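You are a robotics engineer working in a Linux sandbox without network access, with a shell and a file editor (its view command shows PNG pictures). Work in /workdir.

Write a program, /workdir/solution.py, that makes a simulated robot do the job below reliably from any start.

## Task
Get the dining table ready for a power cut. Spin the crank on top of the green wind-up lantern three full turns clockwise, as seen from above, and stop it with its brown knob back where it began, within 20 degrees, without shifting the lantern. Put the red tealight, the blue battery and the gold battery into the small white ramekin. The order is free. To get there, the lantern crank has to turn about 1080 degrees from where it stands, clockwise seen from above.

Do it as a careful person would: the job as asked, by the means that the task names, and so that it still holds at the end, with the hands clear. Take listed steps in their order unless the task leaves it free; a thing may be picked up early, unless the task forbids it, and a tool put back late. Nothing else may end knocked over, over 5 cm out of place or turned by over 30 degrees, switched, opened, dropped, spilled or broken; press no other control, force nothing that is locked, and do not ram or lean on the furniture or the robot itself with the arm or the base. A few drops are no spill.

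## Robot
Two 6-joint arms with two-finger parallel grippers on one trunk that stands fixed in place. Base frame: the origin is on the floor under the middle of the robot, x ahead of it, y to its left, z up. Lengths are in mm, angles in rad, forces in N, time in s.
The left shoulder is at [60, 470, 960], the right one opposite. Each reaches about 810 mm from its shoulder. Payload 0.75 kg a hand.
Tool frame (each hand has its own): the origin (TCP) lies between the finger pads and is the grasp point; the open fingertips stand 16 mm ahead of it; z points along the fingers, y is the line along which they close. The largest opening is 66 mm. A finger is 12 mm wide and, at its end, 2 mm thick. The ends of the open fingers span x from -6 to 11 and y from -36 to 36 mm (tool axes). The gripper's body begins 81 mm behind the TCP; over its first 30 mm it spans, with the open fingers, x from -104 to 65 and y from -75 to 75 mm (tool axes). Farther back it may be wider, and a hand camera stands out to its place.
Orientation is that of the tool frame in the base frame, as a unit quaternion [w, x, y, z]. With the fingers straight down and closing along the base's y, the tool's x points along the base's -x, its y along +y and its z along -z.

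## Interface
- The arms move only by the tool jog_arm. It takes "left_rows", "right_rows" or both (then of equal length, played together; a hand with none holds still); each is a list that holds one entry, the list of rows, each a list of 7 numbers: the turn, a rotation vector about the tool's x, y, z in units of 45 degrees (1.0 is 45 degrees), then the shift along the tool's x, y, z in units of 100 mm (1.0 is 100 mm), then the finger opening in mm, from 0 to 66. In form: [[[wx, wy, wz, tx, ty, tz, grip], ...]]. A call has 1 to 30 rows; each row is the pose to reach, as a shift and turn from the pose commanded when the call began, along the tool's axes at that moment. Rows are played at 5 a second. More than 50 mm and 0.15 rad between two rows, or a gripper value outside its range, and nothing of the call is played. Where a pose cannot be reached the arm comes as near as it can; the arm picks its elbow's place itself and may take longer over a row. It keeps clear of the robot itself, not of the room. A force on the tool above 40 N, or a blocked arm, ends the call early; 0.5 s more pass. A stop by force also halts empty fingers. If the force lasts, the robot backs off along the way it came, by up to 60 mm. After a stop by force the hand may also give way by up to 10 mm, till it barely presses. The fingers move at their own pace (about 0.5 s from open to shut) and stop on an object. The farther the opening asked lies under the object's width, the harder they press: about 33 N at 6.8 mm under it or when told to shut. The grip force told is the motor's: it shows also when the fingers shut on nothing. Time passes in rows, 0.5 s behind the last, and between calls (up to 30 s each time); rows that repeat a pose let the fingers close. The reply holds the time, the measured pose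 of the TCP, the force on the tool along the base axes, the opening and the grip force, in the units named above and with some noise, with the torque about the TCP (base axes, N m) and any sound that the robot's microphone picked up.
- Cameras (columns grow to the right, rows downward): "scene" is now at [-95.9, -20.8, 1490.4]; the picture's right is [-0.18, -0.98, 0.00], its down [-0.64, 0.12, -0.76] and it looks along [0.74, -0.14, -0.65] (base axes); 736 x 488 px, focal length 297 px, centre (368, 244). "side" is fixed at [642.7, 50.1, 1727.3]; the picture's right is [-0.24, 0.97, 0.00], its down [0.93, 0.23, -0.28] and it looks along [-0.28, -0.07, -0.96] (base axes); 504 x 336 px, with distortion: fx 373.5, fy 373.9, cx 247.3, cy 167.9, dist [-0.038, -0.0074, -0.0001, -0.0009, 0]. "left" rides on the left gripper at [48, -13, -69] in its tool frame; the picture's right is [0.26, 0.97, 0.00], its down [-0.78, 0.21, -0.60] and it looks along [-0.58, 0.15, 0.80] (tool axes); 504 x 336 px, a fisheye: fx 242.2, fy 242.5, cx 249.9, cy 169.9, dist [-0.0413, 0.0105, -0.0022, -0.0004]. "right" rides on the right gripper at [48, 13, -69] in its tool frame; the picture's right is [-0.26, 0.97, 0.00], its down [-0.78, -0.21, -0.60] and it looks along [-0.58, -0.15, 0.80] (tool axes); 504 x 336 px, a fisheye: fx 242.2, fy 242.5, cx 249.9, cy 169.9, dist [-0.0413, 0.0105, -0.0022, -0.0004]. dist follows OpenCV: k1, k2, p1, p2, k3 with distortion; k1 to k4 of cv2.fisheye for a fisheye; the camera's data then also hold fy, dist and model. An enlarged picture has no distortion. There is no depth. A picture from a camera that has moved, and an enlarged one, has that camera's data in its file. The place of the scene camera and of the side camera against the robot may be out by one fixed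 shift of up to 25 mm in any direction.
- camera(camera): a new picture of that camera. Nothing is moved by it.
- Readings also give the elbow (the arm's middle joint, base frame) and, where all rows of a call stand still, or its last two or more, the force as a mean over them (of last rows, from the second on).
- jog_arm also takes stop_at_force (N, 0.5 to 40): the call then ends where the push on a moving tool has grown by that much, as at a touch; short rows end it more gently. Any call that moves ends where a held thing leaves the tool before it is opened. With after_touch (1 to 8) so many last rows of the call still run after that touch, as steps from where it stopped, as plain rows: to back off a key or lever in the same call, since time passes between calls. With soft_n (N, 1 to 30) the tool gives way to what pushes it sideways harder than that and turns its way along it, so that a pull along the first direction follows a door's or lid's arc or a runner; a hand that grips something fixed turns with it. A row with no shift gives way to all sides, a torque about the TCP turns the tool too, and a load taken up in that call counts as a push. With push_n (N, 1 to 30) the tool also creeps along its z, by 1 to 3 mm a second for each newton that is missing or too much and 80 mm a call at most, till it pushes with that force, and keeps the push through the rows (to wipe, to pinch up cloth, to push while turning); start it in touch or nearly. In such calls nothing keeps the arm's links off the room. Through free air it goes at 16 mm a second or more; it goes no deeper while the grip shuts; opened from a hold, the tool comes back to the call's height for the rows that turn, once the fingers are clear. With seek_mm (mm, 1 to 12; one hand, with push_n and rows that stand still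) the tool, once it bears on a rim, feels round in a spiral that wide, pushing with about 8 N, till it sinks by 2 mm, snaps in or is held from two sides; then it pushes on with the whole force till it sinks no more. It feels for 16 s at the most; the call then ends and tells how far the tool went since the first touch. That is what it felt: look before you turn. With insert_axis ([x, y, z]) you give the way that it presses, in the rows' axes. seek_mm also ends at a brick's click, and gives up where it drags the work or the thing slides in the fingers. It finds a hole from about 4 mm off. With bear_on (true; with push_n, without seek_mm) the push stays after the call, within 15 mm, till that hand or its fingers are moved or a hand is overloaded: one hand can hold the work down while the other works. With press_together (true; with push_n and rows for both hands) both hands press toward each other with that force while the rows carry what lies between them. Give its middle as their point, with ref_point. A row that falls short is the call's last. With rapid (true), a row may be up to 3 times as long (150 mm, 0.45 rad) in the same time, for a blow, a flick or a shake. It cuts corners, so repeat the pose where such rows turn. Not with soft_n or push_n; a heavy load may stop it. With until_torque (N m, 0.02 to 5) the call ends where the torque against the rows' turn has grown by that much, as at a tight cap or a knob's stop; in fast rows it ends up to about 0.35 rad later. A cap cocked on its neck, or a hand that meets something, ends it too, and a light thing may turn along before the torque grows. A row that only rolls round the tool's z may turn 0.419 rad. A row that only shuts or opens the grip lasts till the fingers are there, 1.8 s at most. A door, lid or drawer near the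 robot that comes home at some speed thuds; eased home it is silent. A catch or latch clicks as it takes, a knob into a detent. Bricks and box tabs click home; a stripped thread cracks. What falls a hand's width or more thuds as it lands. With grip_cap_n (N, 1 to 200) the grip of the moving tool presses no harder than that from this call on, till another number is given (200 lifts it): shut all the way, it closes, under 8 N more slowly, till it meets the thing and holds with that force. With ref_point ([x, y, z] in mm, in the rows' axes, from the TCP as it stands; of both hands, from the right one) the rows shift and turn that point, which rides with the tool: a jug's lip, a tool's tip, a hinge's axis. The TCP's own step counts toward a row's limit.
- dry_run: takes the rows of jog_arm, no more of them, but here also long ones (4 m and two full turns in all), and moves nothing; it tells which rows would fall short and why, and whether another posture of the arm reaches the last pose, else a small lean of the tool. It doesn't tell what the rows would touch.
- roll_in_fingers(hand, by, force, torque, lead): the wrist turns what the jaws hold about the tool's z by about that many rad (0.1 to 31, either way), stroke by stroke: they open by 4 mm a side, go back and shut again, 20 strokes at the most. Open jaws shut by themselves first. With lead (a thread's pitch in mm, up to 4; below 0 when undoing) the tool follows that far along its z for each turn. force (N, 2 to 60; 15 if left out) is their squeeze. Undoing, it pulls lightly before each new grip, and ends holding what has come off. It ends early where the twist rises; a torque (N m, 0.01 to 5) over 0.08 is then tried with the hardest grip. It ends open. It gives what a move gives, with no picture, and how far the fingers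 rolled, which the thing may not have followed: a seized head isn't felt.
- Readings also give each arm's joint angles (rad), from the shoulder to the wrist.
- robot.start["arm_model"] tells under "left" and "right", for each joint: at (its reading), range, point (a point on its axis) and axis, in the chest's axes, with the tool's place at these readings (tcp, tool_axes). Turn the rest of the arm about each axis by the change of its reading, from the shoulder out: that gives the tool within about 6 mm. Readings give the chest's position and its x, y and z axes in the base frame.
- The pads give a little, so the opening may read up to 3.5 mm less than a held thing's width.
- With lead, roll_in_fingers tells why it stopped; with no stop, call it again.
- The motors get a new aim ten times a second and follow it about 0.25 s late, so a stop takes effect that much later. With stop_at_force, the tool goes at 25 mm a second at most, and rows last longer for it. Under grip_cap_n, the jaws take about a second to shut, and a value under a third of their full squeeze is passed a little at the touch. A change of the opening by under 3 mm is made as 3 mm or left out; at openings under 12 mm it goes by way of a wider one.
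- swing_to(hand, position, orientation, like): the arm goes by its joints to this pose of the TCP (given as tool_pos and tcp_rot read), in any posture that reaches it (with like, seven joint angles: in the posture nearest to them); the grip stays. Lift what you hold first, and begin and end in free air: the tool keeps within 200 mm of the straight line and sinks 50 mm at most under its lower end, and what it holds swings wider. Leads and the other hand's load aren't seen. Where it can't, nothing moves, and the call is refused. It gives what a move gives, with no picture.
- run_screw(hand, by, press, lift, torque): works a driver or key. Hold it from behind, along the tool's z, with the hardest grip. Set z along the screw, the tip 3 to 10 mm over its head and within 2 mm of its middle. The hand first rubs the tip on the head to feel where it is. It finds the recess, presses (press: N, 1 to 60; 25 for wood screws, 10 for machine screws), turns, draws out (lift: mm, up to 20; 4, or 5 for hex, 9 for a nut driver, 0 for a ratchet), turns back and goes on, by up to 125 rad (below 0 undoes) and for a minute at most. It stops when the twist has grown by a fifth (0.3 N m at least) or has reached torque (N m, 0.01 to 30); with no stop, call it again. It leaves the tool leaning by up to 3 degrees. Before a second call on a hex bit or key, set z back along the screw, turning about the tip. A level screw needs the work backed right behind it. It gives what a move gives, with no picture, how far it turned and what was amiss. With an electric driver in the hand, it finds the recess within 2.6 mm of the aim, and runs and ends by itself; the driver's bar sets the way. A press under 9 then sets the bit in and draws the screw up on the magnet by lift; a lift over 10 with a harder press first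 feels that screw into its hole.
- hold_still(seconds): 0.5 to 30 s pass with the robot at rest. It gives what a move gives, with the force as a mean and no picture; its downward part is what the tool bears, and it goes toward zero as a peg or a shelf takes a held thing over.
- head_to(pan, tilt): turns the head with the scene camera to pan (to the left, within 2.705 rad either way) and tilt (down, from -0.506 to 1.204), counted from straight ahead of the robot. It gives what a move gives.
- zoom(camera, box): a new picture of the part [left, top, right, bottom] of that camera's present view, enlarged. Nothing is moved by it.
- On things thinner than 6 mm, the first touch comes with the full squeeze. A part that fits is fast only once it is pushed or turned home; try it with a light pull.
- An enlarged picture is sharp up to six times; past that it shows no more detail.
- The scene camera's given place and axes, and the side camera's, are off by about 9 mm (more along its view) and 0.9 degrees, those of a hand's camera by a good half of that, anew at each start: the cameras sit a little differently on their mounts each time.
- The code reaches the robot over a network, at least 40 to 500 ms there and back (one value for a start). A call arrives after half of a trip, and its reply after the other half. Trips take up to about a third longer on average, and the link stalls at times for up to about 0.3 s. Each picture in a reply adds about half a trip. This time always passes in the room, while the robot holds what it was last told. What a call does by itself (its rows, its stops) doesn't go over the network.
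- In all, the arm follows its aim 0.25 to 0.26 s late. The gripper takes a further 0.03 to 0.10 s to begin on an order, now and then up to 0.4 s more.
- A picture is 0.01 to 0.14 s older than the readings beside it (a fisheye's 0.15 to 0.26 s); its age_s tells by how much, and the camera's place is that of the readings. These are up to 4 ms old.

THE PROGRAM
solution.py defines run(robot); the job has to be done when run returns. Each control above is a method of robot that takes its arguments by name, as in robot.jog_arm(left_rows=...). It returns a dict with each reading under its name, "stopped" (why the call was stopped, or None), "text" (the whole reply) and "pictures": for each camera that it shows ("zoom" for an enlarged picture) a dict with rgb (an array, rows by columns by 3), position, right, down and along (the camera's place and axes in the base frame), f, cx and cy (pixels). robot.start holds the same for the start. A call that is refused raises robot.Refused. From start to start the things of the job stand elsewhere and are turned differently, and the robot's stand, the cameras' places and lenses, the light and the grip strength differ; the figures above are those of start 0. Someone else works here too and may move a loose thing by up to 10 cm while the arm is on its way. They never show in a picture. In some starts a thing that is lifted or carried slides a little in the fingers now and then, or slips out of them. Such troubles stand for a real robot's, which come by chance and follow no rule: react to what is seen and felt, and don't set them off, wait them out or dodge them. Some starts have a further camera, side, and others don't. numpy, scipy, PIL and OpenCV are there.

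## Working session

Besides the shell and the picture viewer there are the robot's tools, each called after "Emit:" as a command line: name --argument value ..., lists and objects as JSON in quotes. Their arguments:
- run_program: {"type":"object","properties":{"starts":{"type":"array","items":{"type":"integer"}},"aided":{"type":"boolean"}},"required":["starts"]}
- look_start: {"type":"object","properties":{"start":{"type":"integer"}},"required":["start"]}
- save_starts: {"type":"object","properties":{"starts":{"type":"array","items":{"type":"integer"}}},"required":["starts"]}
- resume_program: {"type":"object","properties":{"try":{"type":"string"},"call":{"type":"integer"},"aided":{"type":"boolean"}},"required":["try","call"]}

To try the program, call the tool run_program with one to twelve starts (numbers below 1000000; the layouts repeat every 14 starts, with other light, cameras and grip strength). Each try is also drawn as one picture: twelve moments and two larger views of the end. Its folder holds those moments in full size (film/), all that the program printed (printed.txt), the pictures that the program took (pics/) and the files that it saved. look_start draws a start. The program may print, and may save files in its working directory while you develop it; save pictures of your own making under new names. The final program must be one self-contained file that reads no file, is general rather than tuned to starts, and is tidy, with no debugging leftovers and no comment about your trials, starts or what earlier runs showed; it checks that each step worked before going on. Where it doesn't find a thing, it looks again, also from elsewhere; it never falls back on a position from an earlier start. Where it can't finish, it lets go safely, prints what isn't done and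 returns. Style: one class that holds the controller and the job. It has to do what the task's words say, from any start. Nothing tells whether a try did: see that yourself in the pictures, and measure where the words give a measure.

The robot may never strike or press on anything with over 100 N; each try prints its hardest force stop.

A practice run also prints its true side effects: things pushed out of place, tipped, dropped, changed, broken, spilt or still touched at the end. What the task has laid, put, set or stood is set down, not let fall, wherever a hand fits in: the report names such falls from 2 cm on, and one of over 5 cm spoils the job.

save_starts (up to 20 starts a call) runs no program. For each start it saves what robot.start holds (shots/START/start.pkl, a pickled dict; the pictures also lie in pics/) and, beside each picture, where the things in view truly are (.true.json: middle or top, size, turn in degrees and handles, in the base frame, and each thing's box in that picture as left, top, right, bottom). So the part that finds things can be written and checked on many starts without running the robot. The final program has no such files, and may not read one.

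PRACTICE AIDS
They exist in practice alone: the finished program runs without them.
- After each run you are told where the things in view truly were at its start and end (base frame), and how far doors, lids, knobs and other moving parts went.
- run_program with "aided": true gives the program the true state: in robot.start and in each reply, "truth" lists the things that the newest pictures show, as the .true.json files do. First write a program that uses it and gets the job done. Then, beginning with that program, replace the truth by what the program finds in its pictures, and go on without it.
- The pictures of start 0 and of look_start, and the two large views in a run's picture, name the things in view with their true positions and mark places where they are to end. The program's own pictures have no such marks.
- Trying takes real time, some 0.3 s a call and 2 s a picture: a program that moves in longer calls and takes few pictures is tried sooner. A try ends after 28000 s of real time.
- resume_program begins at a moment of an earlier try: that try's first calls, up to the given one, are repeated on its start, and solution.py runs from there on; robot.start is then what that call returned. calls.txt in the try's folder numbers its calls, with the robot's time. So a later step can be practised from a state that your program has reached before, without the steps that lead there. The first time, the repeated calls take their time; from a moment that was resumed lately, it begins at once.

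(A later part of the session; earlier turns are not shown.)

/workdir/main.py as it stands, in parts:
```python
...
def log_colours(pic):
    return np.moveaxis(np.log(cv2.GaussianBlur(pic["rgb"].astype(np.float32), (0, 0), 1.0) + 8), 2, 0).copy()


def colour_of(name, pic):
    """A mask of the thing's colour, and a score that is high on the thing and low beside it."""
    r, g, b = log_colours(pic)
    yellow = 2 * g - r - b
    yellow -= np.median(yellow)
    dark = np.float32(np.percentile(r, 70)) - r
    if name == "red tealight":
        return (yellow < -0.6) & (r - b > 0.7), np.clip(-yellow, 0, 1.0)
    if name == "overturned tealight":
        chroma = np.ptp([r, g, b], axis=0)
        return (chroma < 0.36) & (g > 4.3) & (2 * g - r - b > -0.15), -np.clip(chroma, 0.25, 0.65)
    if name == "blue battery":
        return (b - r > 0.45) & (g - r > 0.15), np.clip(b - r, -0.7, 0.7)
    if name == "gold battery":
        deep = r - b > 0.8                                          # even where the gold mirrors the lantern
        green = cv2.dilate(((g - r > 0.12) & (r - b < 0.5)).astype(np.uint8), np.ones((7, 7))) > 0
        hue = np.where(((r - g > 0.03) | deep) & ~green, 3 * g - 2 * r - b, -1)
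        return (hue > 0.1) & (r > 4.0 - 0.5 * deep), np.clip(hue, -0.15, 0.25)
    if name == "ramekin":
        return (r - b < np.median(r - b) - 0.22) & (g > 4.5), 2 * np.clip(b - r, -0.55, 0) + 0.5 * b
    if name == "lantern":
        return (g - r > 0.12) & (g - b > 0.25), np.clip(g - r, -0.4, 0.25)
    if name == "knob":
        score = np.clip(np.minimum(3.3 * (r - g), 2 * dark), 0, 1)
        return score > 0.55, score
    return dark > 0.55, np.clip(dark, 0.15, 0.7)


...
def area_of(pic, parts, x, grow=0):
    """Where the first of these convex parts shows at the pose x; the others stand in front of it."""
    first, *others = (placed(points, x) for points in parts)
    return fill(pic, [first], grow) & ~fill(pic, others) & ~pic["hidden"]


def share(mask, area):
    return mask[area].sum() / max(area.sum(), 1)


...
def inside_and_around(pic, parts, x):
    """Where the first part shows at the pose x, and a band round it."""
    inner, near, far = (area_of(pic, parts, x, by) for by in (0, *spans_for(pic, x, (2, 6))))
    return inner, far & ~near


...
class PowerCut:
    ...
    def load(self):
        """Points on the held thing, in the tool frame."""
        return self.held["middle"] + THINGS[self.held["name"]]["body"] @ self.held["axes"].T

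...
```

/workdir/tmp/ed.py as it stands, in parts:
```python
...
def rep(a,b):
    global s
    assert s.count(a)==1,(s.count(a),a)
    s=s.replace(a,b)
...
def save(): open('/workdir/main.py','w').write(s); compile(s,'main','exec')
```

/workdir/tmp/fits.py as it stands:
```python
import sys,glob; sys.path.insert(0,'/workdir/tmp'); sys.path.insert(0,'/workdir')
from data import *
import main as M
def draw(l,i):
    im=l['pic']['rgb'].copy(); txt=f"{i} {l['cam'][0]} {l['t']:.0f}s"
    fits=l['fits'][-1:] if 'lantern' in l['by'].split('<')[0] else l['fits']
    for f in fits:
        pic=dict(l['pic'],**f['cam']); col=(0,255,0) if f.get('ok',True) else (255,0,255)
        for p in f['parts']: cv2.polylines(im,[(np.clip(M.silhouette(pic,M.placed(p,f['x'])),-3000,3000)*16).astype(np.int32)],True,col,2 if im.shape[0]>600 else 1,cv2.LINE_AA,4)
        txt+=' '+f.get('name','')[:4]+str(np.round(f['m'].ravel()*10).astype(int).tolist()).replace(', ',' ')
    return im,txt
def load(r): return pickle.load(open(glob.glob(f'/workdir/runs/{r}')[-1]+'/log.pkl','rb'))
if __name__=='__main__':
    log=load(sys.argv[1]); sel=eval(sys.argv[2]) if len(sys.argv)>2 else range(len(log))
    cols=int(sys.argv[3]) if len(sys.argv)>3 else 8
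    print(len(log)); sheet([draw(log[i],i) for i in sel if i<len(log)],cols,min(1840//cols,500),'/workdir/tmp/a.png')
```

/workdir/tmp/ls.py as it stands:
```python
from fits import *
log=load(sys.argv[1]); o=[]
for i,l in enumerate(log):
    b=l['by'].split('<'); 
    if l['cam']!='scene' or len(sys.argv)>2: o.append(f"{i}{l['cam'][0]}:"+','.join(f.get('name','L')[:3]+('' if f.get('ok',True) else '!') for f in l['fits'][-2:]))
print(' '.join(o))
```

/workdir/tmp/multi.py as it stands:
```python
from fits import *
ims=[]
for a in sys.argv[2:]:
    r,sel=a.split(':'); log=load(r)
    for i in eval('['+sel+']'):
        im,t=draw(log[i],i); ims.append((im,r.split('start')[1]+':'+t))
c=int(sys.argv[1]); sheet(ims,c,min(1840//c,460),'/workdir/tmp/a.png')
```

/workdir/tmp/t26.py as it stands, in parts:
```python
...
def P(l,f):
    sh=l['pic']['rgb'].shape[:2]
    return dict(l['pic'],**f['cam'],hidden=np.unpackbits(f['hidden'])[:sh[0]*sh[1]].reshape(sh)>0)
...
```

```bash
cd /workdir/tmp; python multi.py 4 040_start17141:60,61,62,67,68,73,74,78; cat > t28.py <<'E'
from t26 import *
log=pickle.load(open('/workdir/runs/040_start17141/log.pkl','rb'))
for i in range(57,79):
    l=log[i]; f=l['fits'][-1]; pic=P(l,f); pic['rgb']=pic['rgb']*pic['gains']; x=f['x']
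    cap=M.area_of(pic,[M.LANTERN_CAP,M.KNOB],x); kn=M.area_of(pic,[M.KNOB],x)
    print(i,l['cam'],np.round(f['x0']),np.round(x),np.round(f['m'],2).tolist(),round(M.share(M.colour_of('lantern',pic)[0],cap),2),round(M.share(M.colour_of('knob',pic)[0],kn),2),np.round(pic['gains'],2))
E
python t28.py
```

```text
57 scene [ 584.   21.  910.   -0.   -1. -134.] [ 584.   20.  910.   -0.   -1. -134.] [[0.93, 0.77], [1.0, 0.88], [0.85, 1.0]] 0.86 0.96 [1. 1. 1.]
58 left [ 579.   18.  907.   -0.    0. -135.] [ 578.   18.  907.   -0.    0. -134.] [[0.99, 0.64], [0.94, 0.91], [0.95, 1.0]] 0.86 0.98 [1. 1. 1.]
59 left [ 578.   20.  908.    0.    0. -134.] [ 578.   20.  908.    0.    0. -133.] [[0.95, 0.59], [0.87, 0.86], [0.79, 1.0]] 0.87 0.97 [1. 1. 1.]
60 left [ 579.   18.  913.   -0.    0. -137.] [ 579.   18.  913.   -0.    0. -135.] [[1.0, 0.6], [0.83, 0.86], [0.66, 1.0]] 0.91 0.99 [1. 1. 1.]
61 left [ 578.   19.  910.    0.    0. -318.] [ 578.   19.  910.    0.    0. -319.] [[0.97, 0.48], [0.7, 0.5], [0.95, 1.0]] 0.88 0.97 [1. 1. 1.]
62 left [ 577.   21.  911.   -0.   -0. -502.] [ 578.   20.  910.    0.   -0. -500.] [[0.68, 0.25], [0.51, 0.39], [0.42, 1.0]] 0.84 0.48 [1. 1. 1.]
63 scene [ 584.   20.  910.   -0.   -1. -140.] [ 584.   20.  910.   -0.   -1. -141.] [[0.95, 0.77], [1.0, 0.89], [0.85, 1.0]] 0.87 0.96 [1. 1. 1.]
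64 left [ 579.   19.  909.   -0.    0. -139.] [ 579.   19.  909.   -0.   -0. -139.] [[0.97, 0.64], [0.93, 0.89], [0.9, 1.0]] 0.86 0.98 [1. 1. 1.]
65 left [ 578.   19.  909.   -0.   -0. -139.] [ 578.   19.  909.   -0.   -0. -140.] [[0.95, 0.6], [0.88, 0.86], [0.86, 1.0]] 0.87 0.97 [1. 1. 1.]
66 left [ 577.   19.  909.    0.    0. -144.] [ 577.   19.  909.    0.    0. -142.] [[1.0, 0.6], [0.86, 0.91], [0.56, 1.0]] 0.91 0.99 [1. 1. 1.]
67 left [ 578.   18.  911.    0.    0. -679.] [ 578.   18.  911.    0.    0. -680.] [[0.98, 0.49], [0.7, 0.51], [0.94, 1.0]] 0.88 0.98 [1. 1. 1.]
68 left [ 577.   20.  909.   -0.   -0. -865.] [ 578.   18.  907.   -0.   -0. -864.] [[0.44, 0.24], [0.62, 0.38], [0.54, 1.0]] 0.85 0.51 [1. 1. 1.]
69 scene [ 583.   20.  910.   -0.   -1. -145.] [ 583.   20.  910.   -0.   -1. -145.] [[0.94, 0.78], [1.0, 0.89], [0.88, 1.0]] 0.87 0.96 [1. 1. 1.]
70 left [ 580.   19.  908.   -0.   -0. -143.] [ 579.   19.  908.   -0.   -0. -143.] [[0.97, 0.65], [0.94, 0.88], [0.88, 1.0]] 0.86 0.98 [1. 1. 1.]
71 left [ 577.   19.  910.   -0.   -0. -145.] [ 577.   19.  910.   -0.   -0. -144.] [[0.95, 0.58], [0.88, 0.86], [0.92, 1.0]] 0.87 0.97 [1. 1. 1.]
72 left [ 578.   18.  909.    0.    0. -147.] [ 578.   18.  909.    0.    0. -146.] [[1.0, 0.59], [0.87, 0.85], [0.47, 1.0]] 0.9 0.97 [1. 1. 1.]
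73 left [  577.    17.   910.     0.     0. -1036.] [  577.    17.   910.     0.     0. -1037.] [[0.98, 0.48], [0.7, 0.49], [0.95, 1.0]] 0.88 0.98 [1. 1. 1.]
74 left [  577.    19.   909.    -0.    -0. -1211.] [  577.    18.   908.     0.    -0. -1209.] [[0.6, 0.19], [0.77, 0.4], [0.44, 1.0]] 0.84 0.49 [1. 1. 1.]
75 scene [ 583.   20.  910.   -0.   -1. -130.] [ 583.   20.  910.   -0.   -1. -129.] [[0.92, 0.77], [1.0, 0.88], [0.85, 1.0]] 0.86 0.95 [1. 1. 1.]
76 left [ 578.   19.  907.    0.    0. -132.] [ 578.   18.  907.    0.   -0. -131.] [[0.97, 0.64], [0.93, 0.93], [0.78, 1.0]] 0.87 0.97 [1. 1. 1.]
77 left [ 577.   18.  909.   -0.   -0. -128.] [ 577.   18.  910.   -0.   -0. -129.] [[0.95, 0.59], [0.87, 0.89], [0.94, 1.0]] 0.87 0.98 [1. 1. 1.]
78 left [ 578.   18.  909.    0.    0. -133.] [ 578.   18.  909.    0.    0. -131.] [[1.0, 0.59], [0.87, 0.97], [0.54, 1.0]] 0.91 0.97 [1. 1. 1.]
```

View /workdir/tmp/a.png

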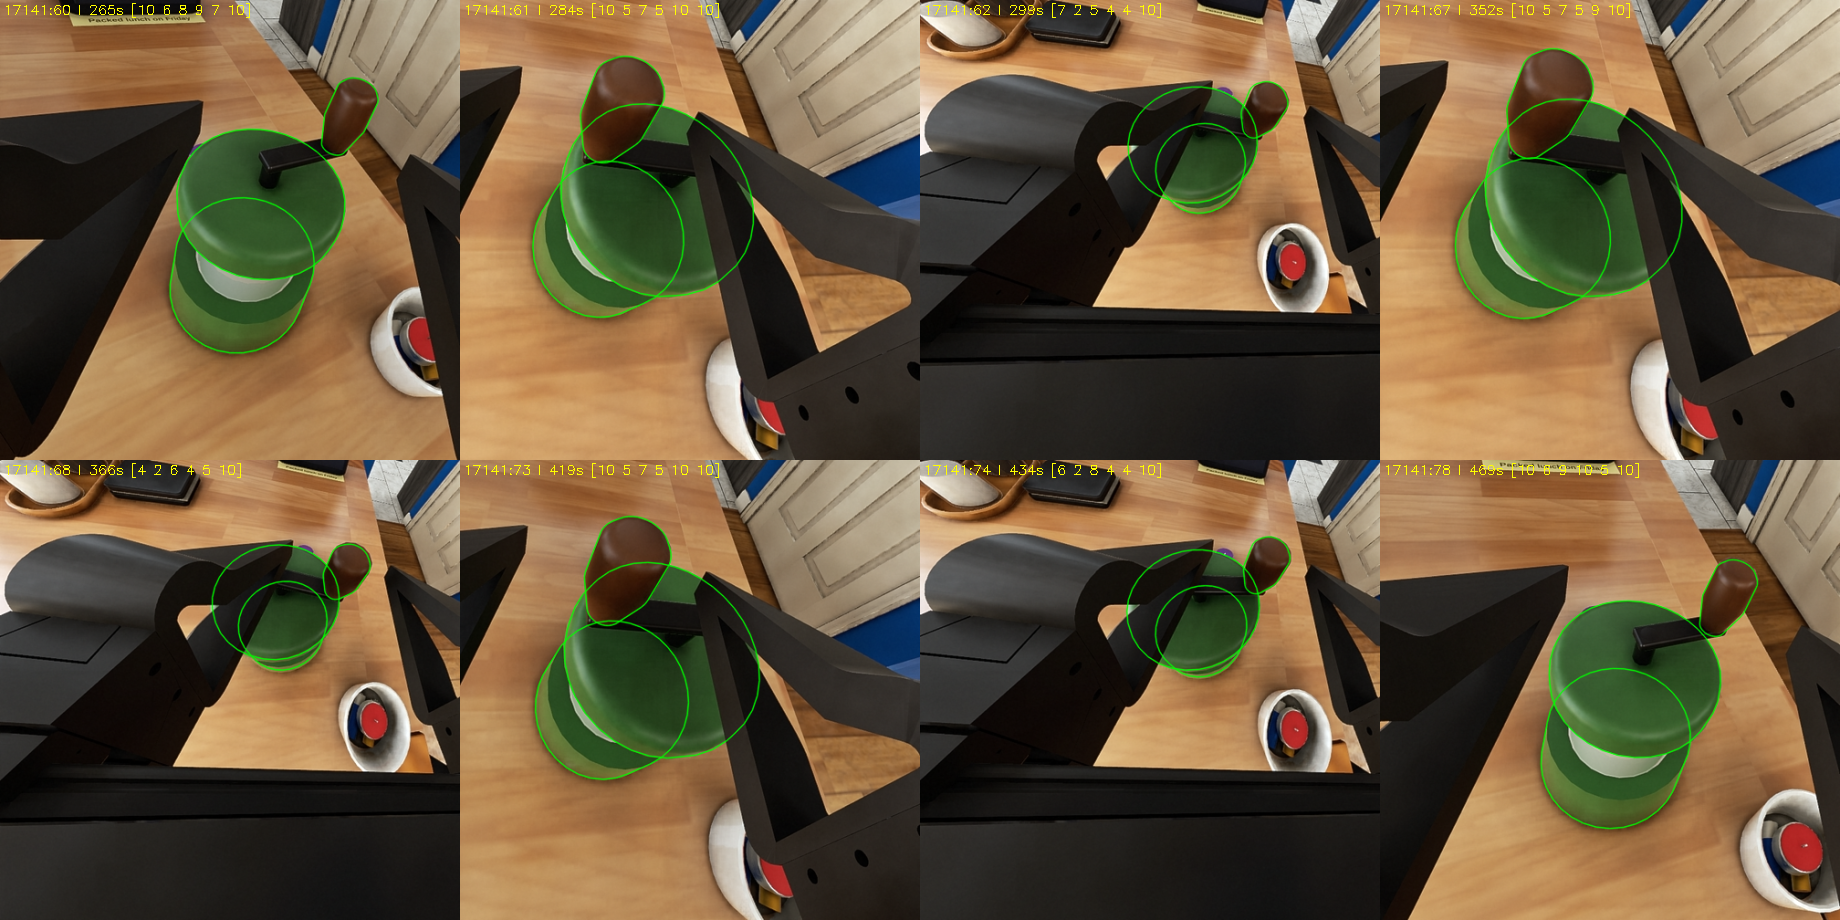

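```bash
cd /workdir/tmp; cat > t29.py <<'E'
from t26 import *
def job(d):
    if not os.path.exists(d+'/log.pkl'): return []
    log=pickle.load(open(d+'/log.pkl','rb')); out=[]
    for i,l in enumerate(log):
        if not l['fits']: continue
        f=l['fits'][-1]; b=l['by']
        if b.startswith('see_lantern') and len(f['parts'])==3:
            pic=P(l,f)
            if 'gains' in pic: pic['rgb']=pic['rgb']*pic['gains']
            r,g,bb=M.log_colours(pic); x=f['x']
            kn=M.area_of(pic,[M.KNOB],x)
            inner,around=M.inside_and_around(pic,[M.KNOB],x)
            ps=np.percentile(r,[70,80,85,90,95])
            refs=[ps[0],ps[2]-0.1,max(ps[0],ps[3]-0.2),max(ps[0],ps[3]-0.15),ps[3]-0.15]
            sh=[];ar=[]
            for ref in refs:
                m=np.minimum(3.3*(r-g),2*(ref-r))>0.55
                sh.append(M.share(m,kn)); ar.append(M.share(m,around))
            out.append((d.split('/')[-1],i,l['cam'],ps,sh,ar))
    return out
if __name__=='__main__':
    O=sum(Pool(2).map(job,sorted(glob.glob('/workdir/runs/03[5-9]_start*')+glob.glob('/workdir/runs/04*_start*'))),[]); pickle.dump(O,open('t29.pkl','wb'))
    ps=np.array([o[3] for o in O]); sh=np.array([o[4] for o in O]); ar=np.array([o[5] for o in O])
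    np.set_printoptions(precision=2,suppress=True,linewidth=200)
    print(len(O)); print('p90-p70',np.percentile(ps[:,3]-ps[:,0],[0,5,25,50,75,95,99,100]))
    print('p85-p70',np.percentile(ps[:,2]-ps[:,0],[0,5,25,50,75,95,99,100]))
    for k in range(5): print(k,np.percentile(sh[:,k],[0,1,5,25,50]),np.percentile(ar[:,k],[50,75,95,99,100]))
    for k in np.argsort(sh[:,0])[:14]: print(O[k][:3],ps[k],sh[k],ar[k])
E
time python t29.py
```

```text
549
p90-p70 [0.03 0.05 0.09 0.15 0.19 0.26 0.38 0.72]
p85-p70 [0.03 0.03 0.07 0.11 0.14 0.19 0.32 0.67]
0 [0.48 0.81 0.87 0.94 0.95] [0.   0.01 0.11 0.32 0.44]
1 [0.78 0.84 0.9  0.94 0.95] [0.   0.01 0.11 0.31 0.44]
2 [0.78 0.84 0.89 0.94 0.95] [0.   0.01 0.11 0.32 0.44]
3 [0.78 0.84 0.9  0.94 0.95] [0.   0.01 0.11 0.32 0.44]
4 [0.78 0.84 0.9  0.93 0.95] [0.   0.01 0.1  0.31 0.43]
('040_start17141', 62, 'left') [4.71 5.25 5.33 5.38 5.42] [0.48 0.93 0.92 0.93 0.93] [0.   0.01 0.   0.01 0.01]
('040_start17141', 74, 'left') [4.61 5.2  5.28 5.33 5.38] [0.49 0.95 0.95 0.95 0.95] [0. 0. 0. 0. 0.]
('040_start17141', 68, 'left') [4.68 5.23 5.3  5.35 5.4 ] [0.51 0.97 0.97 0.97 0.97] [0. 0. 0. 0. 0.]
('039_start11056', 57, 'right') [5.25 5.33 5.36 5.41 5.48] [0.78 0.78 0.78 0.78 0.78] [0.28 0.28 0.28 0.28 0.28]
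('039_start11056', 59, 'right') [5.18 5.25 5.29 5.34 5.42] [0.8 0.8 0.8 0.8 0.8] [0.26 0.26 0.26 0.26 0.26]
('038_start149', 65, 'left') [4.71 5.11 5.17 5.22 5.26] [0.81 0.96 0.96 0.96 0.96] [0.   0.05 0.05 0.05 0.05]
('039_start11056', 61, 'right') [5.23 5.3  5.34 5.39 5.46] [0.82 0.82 0.82 0.82 0.82] [0.18 0.18 0.18 0.18 0.18]
('038_start151', 58, 'right') [4.83 5.05 5.11 5.18 5.26] [0.83 0.9  0.9  0.91 0.91] [0.01 0.01 0.01 0.01 0.01]
('040_start20198', 57, 'right') [5.21 5.29 5.33 5.38 5.46] [0.83 0.83 0.83 0.83 0.83] [0.3 0.3 0.3 0.3 0.3]
('038_start153', 69, 'right') [5.19 5.26 5.29 5.33 5.4 ] [0.83 0.83 0.83 0.83 0.83] [0. 0. 0. 0. 0.]
('038_start151', 60, 'right') [4.74 4.95 5.01 5.09 5.16] [0.83 0.91 0.9  0.92 0.92] [0. 0. 0. 0. 0.]
('038_start153', 65, 'right') [5.23 5.31 5.34 5.37 5.45] [0.83 0.83 0.83 0.83 0.83] [0. 0. 0. 0. 0.]
('038_start151', 56, 'right') [4.79 5.   5.06 5.14 5.21] [0.84 0.92 0.92 0.93 0.93] [0. 0. 0. 0. 0.]
('035_start142', 59, 'right') [5.18 5.34 5.38 5.42 5.48] [0.85 0.9  0.87 0.9  0.9 ] [0.03 0.03 0.03 0.03 0.03]
real	0m7.485s
user	0m9.304s
sys	0m2.717s
```

```bash
cd /workdir/tmp; cp ../main.py main_v5.py; cat ed.py; python - <<'E'
from ed import *
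rep('''    dark = np.float32(np.percentile(r, 70)) - r
    if name == "red tealight":''','''    if name == "red tealight":''')
rep('''        score = np.clip(np.minimum(3.3 * (r - g), 2 * dark), 0, 1)
        return score > 0.55, score
    return''','''        dark = np.float32(np.percentile(r, 85) - 0.1) - r
        score = np.clip(np.minimum(3.3 * (r - g), 2 * dark), 0, 1)
        return score > 0.55, score
    dark = np.float32(np.percentile(r, 70)) - r                     # the fingers
    return''')
save()
E
cd ..; diff tmp/main_v5.py main.py; cat main.py quiet.py > solution.py; python -c "import solution" ; rm -f notes.txt; tail -5 main.py
```

```text
s=open('/workdir/main.py').read()
def rep(a,b):
    global s
    assert s.count(a)==1,(s.count(a),a)
    s=s.replace(a,b)
def between(a,b,new):
    global s
    i=s.index(a); j=s.index(b,i)
    s=s[:i]+new+s[j:]
def save(): open('/workdir/main.py','w').write(s); compile(s,'main','exec')
174d173
<     dark = np.float32(np.percentile(r, 70)) - r
191a191
>         dark = np.float32(np.percentile(r, 85) - 0.1) - r
193a194
>     dark = np.float32(np.percentile(r, 70)) - r                     # the fingers
        print("Not done: " + "; ".join(undone) if undone else "Done.")


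def run(robot):
    PowerCut(robot).run()
```

Emit:
run_program --starts '[17141,21219,22241,23264,24288,25313,26339,27366,28394,29423,31453,32484]'

```text
start 17141: the program ran to its end; ended at 345 s after 198 calls; force stops 0; side effects: none; picture: runs/041_start17141/film.png
truly, at the start (base frame, mm): lantern crank middle [551.0, -1.0, 944.0], turned to 0.0 degrees (shut 0.0, open 360.0); tealight middle [489.0, 113.0, 767.0], turned 176.0 degrees; ramekin top [403.0, 21.0, 764.0], turned -135.0 degrees; rechargeable battery middle [540.0, -199.0, 767.0], turned -82.0 degrees; rechargeable battery middle [502.0, 195.0, 767.0], turned -94.0 degrees; ramekin middle [403.0, 21.0, 783.0], turned -135.0 degrees; wind-up lantern middle [573.0, 21.0, 835.0], turned -135.0 degrees
truly, at the end (base frame, mm): lantern crank middle [551.0, -2.0, 944.0], turned to 1076.5 degrees (shut 0.0, open 360.0); tealight middle [399.0, 16.0, 785.0], turned 157.0 degrees; ramekin top [402.0, 19.0, 764.0], turned -135.0 degrees; rechargeable battery middle [410.0, 19.0, 771.0], turned -69.0 degrees; rechargeable battery middle [392.0, 13.0, 771.0], turned -60.0 degrees
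truly, parts that move: lantern crank turns from 0 (shut) to 360 (open) degrees: 0 at the start, 0 to 1076.5 on the way, 1076.5 at the end; salt mill top turns from 0 (shut) to 360 (open) degrees: 0 at the start, 0 to 0 on the way, 0 at the end; wallet flap turns from 0 (shut) to 175 (open) degrees: -0 at the start, -0 to -0 on the way, -0 at the end
Done.

start 21219: the program ran to its end; ended at 356 s after 204 calls; force stops 0; side effects: none; picture: runs/041_start21219/film.png
truly, at the start (base frame, mm): lantern crank middle [586.0, 35.0, 944.0], turned to 0.0 degrees (shut 0.0, open 360.0); tealight middle [595.0, 235.0, 767.0], turned 70.0 degrees; ramekin top [438.0, 57.0, 764.0], turned -135.0 degrees; rechargeable battery middle [514.0, -66.0, 767.0], turned 175.0 degrees; rechargeable battery middle [487.0, 168.0, 767.0], turned -156.0 degrees; ramekin middle [438.0, 57.0, 783.0], turned -135.0 degrees; wind-up lantern middle [608.0, 57.0, 835.0], turned -135.0 degrees
truly, at the end (base frame, mm): lantern crank middle [586.0, 34.0, 944.0], turned to 1077.9 degrees (shut 0.0, open 360.0); tealight middle [437.0, 56.0, 785.0], turned 30.0 degrees; ramekin top [438.0, 56.0, 764.0], turned -135.0 degrees; rechargeable battery middle [438.0, 70.0, 771.0], turned -180.0 degrees; rechargeable battery middle [440.0, 44.0, 771.0], turned -175.0 degrees
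truly, parts that move: lantern crank turns from 0 (shut) to 360 (open) degrees: 0 at the start, 0 to 1077.9 on the way, 1077.9 at the end; salt mill top turns from 0 (shut) to 360 (open) degrees: 0 at the start, 0 to 0 on the way, 0 at the end; wallet flap turns from 0 (shut) to 175 (open) degrees: -0 at the start, -0 to -0 on the way, -0 at the end
Done.

start 22241: the program ran to its end; ended at 340 s after 210 calls; force stops 0; side effects: none; picture: runs/041_start22241/film.png
truly, at the start (base frame, mm): lantern crank middle [586.0, 35.0, 944.0], turned to 0.0 degrees (shut 0.0, open 360.0); tealight middle [595.0, 235.0, 767.0], turned 70.0 degrees; ramekin top [438.0, 57.0, 764.0], turned -135.0 degrees; rechargeable battery middle [514.0, -66.0, 767.0], turned 175.0 degrees; rechargeable battery middle [487.0, 168.0, 767.0], turned -156.0 degrees; ramekin middle [438.0, 57.0, 783.0], turned -135.0 degrees; wind-up lantern middle [608.0, 57.0, 835.0], turned -135.0 degrees
truly, at the end (base frame, mm): lantern crank middle [587.0, 34.0, 944.0], turned to 1077.8 degrees (shut 0.0, open 360.0); tealight middle [435.0, 58.0, 785.0], turned 59.0 degrees; ramekin top [438.0, 56.0, 764.0], turned -136.0 degrees; rechargeable battery middle [429.0, 69.0, 771.0], turned -145.0 degrees; rechargeable battery middle [444.0, 54.0, 771.0], turned -136.0 degrees
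truly, parts that move: lantern crank turns from 0 (shut) to 360 (open) degrees: 0 at the start, 0 to 1077.8 on the way, 1077.8 at the end; salt mill top turns from 0 (shut) to 360 (open) degrees: 0 at the start, 0 to 0 on the way, 0 at the end; wallet flap turns from 0 (shut) to 175 (open) degrees: -0 at the start, -0 to -0 on the way, -0 at the end
Done.

start 23264: the program ran to its end; ended at 487 s after 313 calls; force stops 0; side effects: none; picture: runs/041_start23264/film.png
truly, at the start (base frame, mm): lantern crank middle [586.0, -107.0, 944.0], turned to 0.0 degrees (shut 0.0, open 360.0); tealight middle [609.0, 131.0, 767.0], turned 51.0 degrees; ramekin top [438.0, -85.0, 764.0], turned -135.0 degrees; rechargeable battery middle [552.0, -204.0, 767.0], turned 35.0 degrees; rechargeable battery middle [457.0, 27.0, 767.0], turned 115.0 degrees; ramekin middle [438.0, -85.0, 783.0], turned -135.0 degrees; wind-up lantern middle [608.0, -85.0, 835.0], turned -135.0 degrees
truly, at the end (base frame, mm): lantern crank middle [586.0, -107.0, 944.0], turned to 1079.8 degrees (shut 0.0, open 360.0); tealight middle [437.0, -82.0, 785.0], turned 21.0 degrees; ramekin top [438.0, -85.0, 764.0], turned -135.0 degrees; rechargeable battery middle [448.0, -88.0, 771.0], turned 68.0 degrees; rechargeable battery middle [427.0, -84.0, 771.0], turned 69.0 degrees; ramekin middle [438.0, -85.0, 783.0], turned -135.0 degrees
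truly, parts that move: lantern crank turns from 0 (shut) to 360 (open) degrees: 0 at the start, 0 to 1079.8 on the way, 1079.8 at the end; lunch bag flap turns from 0 (shut) to 140 (open) degrees: -0 at the start, -0 to -0 on the way, -0 at the end; salt mill top turns from 0 (shut) to 360 (open) degrees: 0 at the start, 0 to 0 on the way, 0 at the end; wallet flap turns from 0 (shut) to 175 (open) degrees: -0 at the start, -0 to -0 on the way, -0 at the end
Trouble: the right arm stopped: stopped in row 4 (right hand): the held thing left the tool; the commanded pose is now the measured one
Trouble: the blue battery isn't where it was
Trouble: the left hand finds no grasp on the blue battery
Trouble: the right arm stopped: stopped in row 4 (right hand): the held thing left the tool; the commanded pose is now the measured one
Done.

start 24288: the program ran to its end; ended at 333 s after 201 calls; force stops 0; side effects: none; picture: runs/041_start24288/film.png
truly, at the start (base frame, mm): lantern crank middle [586.0, -107.0, 944.0], turned to 0.0 degrees (shut 0.0, open 360.0); tealight middle [549.0, 120.0, 767.0], turned 123.0 degrees; ramekin top [438.0, -85.0, 764.0], turned -135.0 degrees; rechargeable battery middle [619.0, -195.0, 767.0], turned 44.0 degrees; rechargeable battery middle [515.0, -11.0, 767.0], turned -44.0 degrees; ramekin middle [438.0, -85.0, 783.0], turned -135.0 degrees; wind-up lantern middle [608.0, -85.0, 835.0], turned -135.0 degrees
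truly, at the end (base frame, mm): lantern crank middle [587.0, -109.0, 944.0], turned to 1075.2 degrees (shut 0.0, open 360.0); tealight middle [437.0, -88.0, 785.0], turned 102.0 degrees; ramekin top [438.0, -85.0, 764.0], turned -135.0 degrees; rechargeable battery middle [430.0, -92.0, 771.0], turned 106.0 degrees; rechargeable battery middle [446.0, -84.0, 771.0], turned -75.0 degrees
truly, parts that move: lantern crank turns from 0 (shut) to 360 (open) degrees: 0 at the start, 0 to 1075.2 on the way, 1075.2 at the end; wallet flap turns from 0 (shut) to 175 (open) degrees: -0 at the start, -0 to -0 on the way, -0 at the end; salt mill top turns from 0 (shut) to 360 (open) degrees: 0 at the start, 0 to 0 on the way, 0 at the end
Done.

start 25313: the program ran to its end; ended at 431 s after 273 calls; force stops 0; side effects: none; picture: runs/041_start25313/film.png
truly, at the start (base frame, mm): lantern crank middle [586.0, -36.0, 944.0], turned to 0.0 degrees (shut 0.0, open 360.0); tealight middle [648.0, 117.0, 767.0], turned 156.0 degrees; ramekin top [438.0, -14.0, 764.0], turned -135.0 degrees; rechargeable battery middle [534.0, -118.0, 767.0], turned -74.0 degrees; rechargeable battery middle [424.0, 67.0, 767.0], turned 54.0 degrees; ramekin middle [438.0, -14.0, 783.0], turned -135.0 degrees; wind-up lantern middle [608.0, -14.0, 835.0], turned -135.0 degrees
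truly, at the end (base frame, mm): lantern crank middle [585.0, -36.0, 944.0], turned to 1081.6 degrees (shut 0.0, open 360.0); tealight middle [439.0, -13.0, 785.0], turned 124.0 degrees; ramekin top [438.0, -14.0, 764.0], turned -135.0 degrees; rechargeable battery middle [428.0, -8.0, 771.0], turned -112.0 degrees; rechargeable battery middle [450.0, -17.0, 771.0], turned 73.0 degrees
truly, parts that move: lantern crank turns from 0 (shut) to 360 (open) degrees: 0 at the start, 0 to 1081.6 on the way, 1081.6 at the end; lunch bag flap turns from 0 (shut) to 140 (open) degrees: -0 at the start, -0 to -0 on the way, -0 at the end; salt mill top turns from 0 (shut) to 360 (open) degrees: 0 at the start, 0 to 0 on the way, 0 at the end; wallet flap turns from 0 (shut) to 175 (open) degrees: -0 at the start, -0 to -0 on the way, -0 at the end
Trouble: the right arm stopped: stopped in row 4 (right hand): the held thing left the tool; the commanded pose is now the measured one
Trouble: the right arm stopped: stopped in row 6 (right hand): the held thing left the tool; the commanded pose is now the measured one
Done.

start 26339: the program ran to its end; ended at 509 s after 306 calls; force stops 0; side effects: none; picture: runs/041_start26339/film.png
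truly, at the start (base frame, mm): lantern crank middle [551.0, -1.0, 944.0], turned to 0.0 degrees (shut 0.0, open 360.0); tealight middle [489.0, 113.0, 767.0], turned 176.0 degrees; ramekin top [403.0, 21.0, 764.0], turned -135.0 degrees; rechargeable battery middle [540.0, -199.0, 767.0], turned -82.0 degrees; rechargeable battery middle [502.0, 195.0, 767.0], turned -94.0 degrees; ramekin middle [403.0, 21.0, 783.0], turned -135.0 degrees; wind-up lantern middle [573.0, 21.0, 835.0], turned -135.0 degrees
truly, at the end (base frame, mm): lantern crank middle [551.0, -1.0, 944.0], turned to 1078.7 degrees (shut 0.0, open 360.0); tealight middle [405.0, 21.0, 785.0], turned -134.0 degrees; ramekin top [403.0, 21.0, 764.0], turned -135.0 degrees; rechargeable battery middle [416.0, 26.0, 771.0], turned -70.0 degrees; rechargeable battery middle [395.0, 19.0, 771.0], turned -60.0 degrees
truly, parts that move: lantern crank turns from 0 (shut) to 360 (open) degrees: 0 at the start, 0 to 1078.7 on the way, 1078.7 at the end; salt mill top turns from 0 (shut) to 360 (open) degrees: 0 at the start, 0 to 0 on the way, 0 at the end; lunch bag flap turns from 0 (shut) to 140 (open) degrees: -0 at the start, -0 to -0 on the way, -0 at the end; wallet flap turns from 0 (shut) to 175 (open) degrees: -0 at the start, -0 to -0 on the way, -0 at the end
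Trouble: the left arm stopped: stopped in row 4 (left hand): the held thing left the tool; the commanded pose is now the measured one
Trouble: the left arm stopped: stopped in row 1 (left hand): the held thing left the tool; the commanded pose is now the measured one
Trouble: the left arm stopped: stopped in row 4 (left hand): the held thing left the tool; the commanded pose is now the measured one
Done.

start 27366: the program ran to its end; ended at 332 s after 206 calls; force stops 0; side effects: none; picture: runs/041_start27366/film.png
truly, at the start (base frame, mm): lantern crank middle [586.0, -107.0, 944.0], turned to 0.0 degrees (shut 0.0, open 360.0); tealight middle [609.0, 131.0, 767.0], turned 51.0 degrees; ramekin top [438.0, -85.0, 764.0], turned -135.0 degrees; rechargeable battery middle [552.0, -204.0, 767.0], turned 35.0 degrees; rechargeable battery middle [457.0, 27.0, 767.0], turned 115.0 degrees; ramekin middle [438.0, -85.0, 783.0], turned -135.0 degrees; wind-up lantern middle [608.0, -85.0, 835.0], turned -135.0 degrees
truly, at the end (base frame, mm): lantern crank middle [587.0, -109.0, 944.0], turned to 1075.5 degrees (shut 0.0, open 360.0); tealight middle [437.0, -86.0, 785.0], turned 21.0 degrees; ramekin top [435.0, -86.0, 764.0], turned -137.0 degrees; rechargeable battery middle [422.0, -83.0, 771.0], turned 71.0 degrees; rechargeable battery middle [444.0, -90.0, 771.0], turned 73.0 degrees
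truly, parts that move: lantern crank turns from 0 (shut) to 360 (open) degrees: 0 at the start, 0 to 1075.5 on the way, 1075.5 at the end; salt mill top turns from 0 (shut) to 360 (open) degrees: 0 at the start, 0 to 0 on the way, 0 at the end; wallet flap turns from 0 (shut) to 175 (open) degrees: -0 at the start, -0 to -0 on the way, -0 at the end
Done.

start 28394: the program ran to its end; ended at 429 s after 215 calls; force stops 0; side effects: none; picture: runs/041_start28394/film.png
truly, at the start (base frame, mm): lantern crank middle [586.0, -36.0, 944.0], turned to 0.0 degrees (shut 0.0, open 360.0); tealight middle [650.0, 275.0, 767.0], turned 149.0 degrees; ramekin top [438.0, -14.0, 764.0], turned -135.0 degrees; rechargeable battery middle [617.0, -240.0, 767.0], turned 154.0 degrees; rechargeable battery middle [545.0, 81.0, 767.0], turned -158.0 degrees; ramekin middle [438.0, -14.0, 783.0], turned -135.0 degrees; wind-up lantern middle [608.0, -14.0, 835.0], turned -135.0 degrees
truly, at the end (base frame, mm): lantern crank middle [588.0, -38.0, 944.0], turned to 1073.7 degrees (shut 0.0, open 360.0); tealight middle [436.0, -15.0, 785.0], turned 112.0 degrees; ramekin top [438.0, -14.0, 764.0], turned -135.0 degrees; rechargeable battery middle [448.0, -7.0, 771.0], turned 140.0 degrees; rechargeable battery middle [430.0, -25.0, 771.0], turned 142.0 degrees
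truly, parts that move: lantern crank turns from 0 (shut) to 360 (open) degrees: 0 at the start, 0 to 1073.7 on the way, 1073.7 at the end; lunch bag flap turns from 0 (shut) to 140 (open) degrees: -0 at the start, -0 to -0 on the way, -0 at the end; wallet flap turns from 0 (shut) to 175 (open) degrees: -0 at the start, -0 to -0 on the way, -0 at the end; salt mill top turns from 0 (shut) to 360 (open) degrees: 0 at the start, 0 to 0 on the way, 0 at the end
Trouble: the red tealight isn't where it was
Done.

start 29423: the program ran to its end; ended at 338 s after 217 calls; force stops 0; side effects: none; picture: runs/041_start29423/film.png
truly, at the start (base frame, mm): lantern crank middle [586.0, 35.0, 944.0], turned to 0.0 degrees (shut 0.0, open 360.0); tealight middle [595.0, 235.0, 767.0], turned 70.0 degrees; ramekin top [438.0, 57.0, 764.0], turned -135.0 degrees; rechargeable battery middle [514.0, -66.0, 767.0], turned 175.0 degrees; rechargeable battery middle [487.0, 168.0, 767.0], turned -156.0 degrees; ramekin middle [438.0, 57.0, 783.0], turned -135.0 degrees; wind-up lantern middle [608.0, 57.0, 835.0], turned -135.0 degrees
truly, at the end (base frame, mm): lantern crank middle [585.0, 36.0, 944.0], turned to 1082.3 degrees (shut 0.0, open 360.0); tealight middle [435.0, 62.0, 785.0], turned 6.0 degrees; ramekin top [438.0, 57.0, 764.0], turned -135.0 degrees; rechargeable battery middle [439.0, 73.0, 771.0], turned -177.0 degrees; rechargeable battery middle [439.0, 53.0, 771.0], turned -178.0 degrees
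truly, parts that move: lantern crank turns from 0 (shut) to 360 (open) degrees: 0 at the start, 0 to 1082.3 on the way, 1082.3 at the end; salt mill top turns from 0 (shut) to 360 (open) degrees: 0 at the start, 0 to 0 on the way, 0 at the end; wallet flap turns from 0 (shut) to 175 (open) degrees: -0 at the start, -0 to -0 on the way, -0 at the end
Trouble: the blue battery isn't where it was
Done.

start 31453: the program ran to its end; ended at 322 s after 203 calls; force stops 0; side effects: none; picture: runs/041_start31453/film.png
truly, at the start (base frame, mm): lantern crank middle [586.0, 35.0, 944.0], turned to 0.0 degrees (shut 0.0, open 360.0); tealight middle [595.0, 235.0, 767.0], turned 70.0 degrees; ramekin top [438.0, 57.0, 764.0], turned -135.0 degrees; rechargeable battery middle [514.0, -66.0, 767.0], turned 175.0 degrees; rechargeable battery middle [487.0, 168.0, 767.0], turned -156.0 degrees; ramekin middle [438.0, 57.0, 783.0], turned -135.0 degrees; wind-up lantern middle [608.0, 57.0, 835.0], turned -135.0 degrees
truly, at the end (base frame, mm): lantern crank middle [588.0, 33.0, 944.0], turned to 1073.2 degrees (shut 0.0, open 360.0); tealight middle [436.0, 63.0, 785.0], turned 10.0 degrees; ramekin top [438.0, 57.0, 764.0], turned -135.0 degrees; rechargeable battery middle [430.0, 72.0, 771.0], turned -151.0 degrees; rechargeable battery middle [442.0, 49.0, 771.0], turned -146.0 degrees
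truly, parts that move: lantern crank turns from 0 (shut) to 360 (open) degrees: 0 at the start, 0 to 1073.2 on the way, 1073.2 at the end; salt mill top turns from 0 (shut) to 360 (open) degrees: 0 at the start, 0 to 0 on the way, 0 at the end; wallet flap turns from 0 (shut) to 175 (open) degrees: -0 at the start, -0 to -0 on the way, -0 at the end
Done.

start 32484: the program ran to its end; ended at 350 s after 214 calls; force stops 0; side effects: none; picture: runs/041_start32484/film.png
truly, at the start (base frame, mm): lantern crank middle [622.0, -1.0, 944.0], turned to 0.0 degrees (shut 0.0, open 360.0); tealight middle [552.0, 134.0, 767.0], turned 58.0 degrees; ramekin top [474.0, 21.0, 764.0], turned -135.0 degrees; rechargeable battery middle [538.0, -98.0, 767.0], turned -96.0 degrees; rechargeable battery middle [595.0, 263.0, 767.0], turned 80.0 degrees; ramekin middle [474.0, 21.0, 783.0], turned -135.0 degrees; wind-up lantern middle [643.0, 21.0, 835.0], turned -135.0 degrees
truly, at the end (base frame, mm): lantern crank middle [622.0, -2.0, 944.0], turned to 1075.9 degrees (shut 0.0, open 360.0); tealight middle [477.0, 24.0, 785.0], turned 44.0 degrees; ramekin top [472.0, 22.0, 764.0], turned -134.0 degrees; rechargeable battery middle [487.0, 25.0, 771.0], turned -85.0 degrees; rechargeable battery middle [465.0, 20.0, 771.0], turned 91.0 degrees
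truly, parts that move: lantern crank turns from 0 (shut) to 360 (open) degrees: 0 at the start, 0 to 1075.9 on the way, 1075.9 at the end; salt mill top turns from 0 (shut) to 360 (open) degrees: 0 at the start, 0 to 0 on the way, 0 at the end; wallet flap turns from 0 (shut) to 175 (open) degrees: -0 at the start, -0 to -0 on the way, -0 at the end
Trouble: the gold battery isn't where it was
Done.
```

```bash
cd /workdir; for s in 23264 25313 26339 28394; do echo == $s; cat runs/041_start$s/notes.txt; done; cd tmp; python ls.py 041_start23264 all; ls ../runs/041_start23264
```

```text
== 23264
table [761,760,763] [1,0] [0,1] [-2,1]
blue r n2 [10,-4] td-1 F[-6,-2,5] w0 rel [119,-124,34] [10,-4] in
in
in
blue r n2 [-15,12] td0 F[-4,-2,10] w0 rel [28,-73,31] [-14,12] in
blue r n2 [-15,8] td0 F[-2,-2,10] w13 rel [8,-3,4] [-5,-7] in [9,-3,0,428]
gold r n2 [-5,-12] td0 F[7,8,9] w13 rel [-10,3,7] [-5,7] in [10,-2,0,789] [-11,1,0,429]
red  l n2 [-25,0] td0 F[-5,2,3] w36 rel [0,0,27] [-30,0] in [10,-2,0,789] [-12,3,0,790] [-9,13,27,70]
0 112 289 471 651 831 1010 1073 (1082)
== 25313
table [756,756,757] [0,1] [-3,3] [0,3]
gold l n2 [-15,4] td0 F[13,-9,10] w13 rel [8,-3,5] [-5,14] in [11,-2,0,433]
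blue r n2 [-20,-4] td3 F[18,11,-6] w0 rel [97,-109,31] [-19,-4] in [12,-2,0,793]
blue r n2 [-10,-4] td3 F[16,8,11] w0 rel [17,-80,54] [-11,1] in [11,-2,0,1153]
blue r n2 [-10,0] td2 F[-4,-5,8] w12 rel [-9,3,4] [-10,7] in [12,-3,0,1514] [-11,4,0,248]
red  l n2 [-35,0] td-1 F[4,-2,9] w36 rel [0,1,21] [-20,0] in [12,-3,0,1514] [-11,6,0,607] [-3,4,23,-170]
-0 98 289 461 647 823 1006 1072 (1084)
== 26339
table [763,763,763] [-1,0] [0,-1] [-1,0]
blue r n4 [-5,-8] td-1 F[-20,-8,8] w13 rel [9,3,4] [-5,-14] in [13,5,0,291]
gold l n2 [0,0] td-1 F[14,-8,10] w0 rel [102,167,34] [0,0] in [13,4,0,651]
gold l n2 [-5,0] td0 F[8,-2,11] w0 rel [107,170,31] [-5,0] in [13,5,0,1011]
gold l n2 [-5,0] td-0 F[6,-2,13] w0 rel [110,174,35] [-5,1] in [13,5,0,1371]
gold l n2 [-5,0] td1 F[3,-2,10] w13 rel [-5,-2,6] [-10,-7] in [14,4,0,1731] [-9,-3,0,301]
red  l n2 [-15,7] td1 F[19,-13,-6] w37 rel [4,0,18] [-15,0] in [14,4,0,1731] [-8,-3,0,660] [1,0,19,98]
0 183 370 542 730 900 (1080)
== 28394
table [759,758,759] [8,-3] [2,-1] [-1,1]
gold l n2 [-24,-16] td3 F[1,-2,8] w12 rel [-7,-8,6] [-14,-14] in [-10,-9,0,142]
blue r n2 [-10,4] td1 F[6,3,11] w12 rel [7,7,6] [-10,14] in [-9,-11,0,502] [10,7,0,500]
red  l n2 [-25,0] td1 F[15,-6,9] w36 rel [1,-4,23] [-20,0] in [-9,-11,0,502] [10,7,0,500] [-5,2,22,36]
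0 110 280 471 640 830 1000 (1077)
0s:L,L 1s: 2s:L 3s:blu 4s:gol 5s:red 6l: 7l: 8l:L,L 9l:L 10r: 11r: 12r:L,L 13r:L 14s: 15s:L 16s:blu 17s:gol 18s:red 19s: 20s:L 21s:blu 22s:gol 23s:red 24r:blu 25r:blu 26s: 27s:L 28s:blu 29s:gol 30s:red 31r:L 32r:blu! 33r:blu 34r:blu! 35s: 36s:L 37s:blu 38s:gol 39s:red 40r:L 41r:blu!,blu 42s: 43s:L 44s:blu 45s:gol 46s:red 47r:L 48r:blu!,blu 49r:blu 50r:blu 51s: 52s:L 53s:blu 54s:gol 55s:red 56r:L 57r:blu! 58r:blu 59r:blu 60r:L 61r:blu 62r:L 63r:blu 64s: 65s:L 66s:gol 67s:red 68r:gol 69r:gol 70r:L 71r:gol 72r:L 73r:blu 74r:gol 75s: 76s:L 77s:red 78l:red 79l:red 80l:L 81l:red 82l:L 83l:blu! 84l:gol 85l:red 86s:L,L 87r:L,L 88r:L,L 89r:L,L 90r:L,L 91r:L,L 92r:L,L 93r:L,L 94r:L,L 95r:L,L 96r:L,L 97r:L,L 98s: 99s:L
calls.txt
film
film.png
log.pkl
notes.txt
pics
printed.txt
solution.py
```

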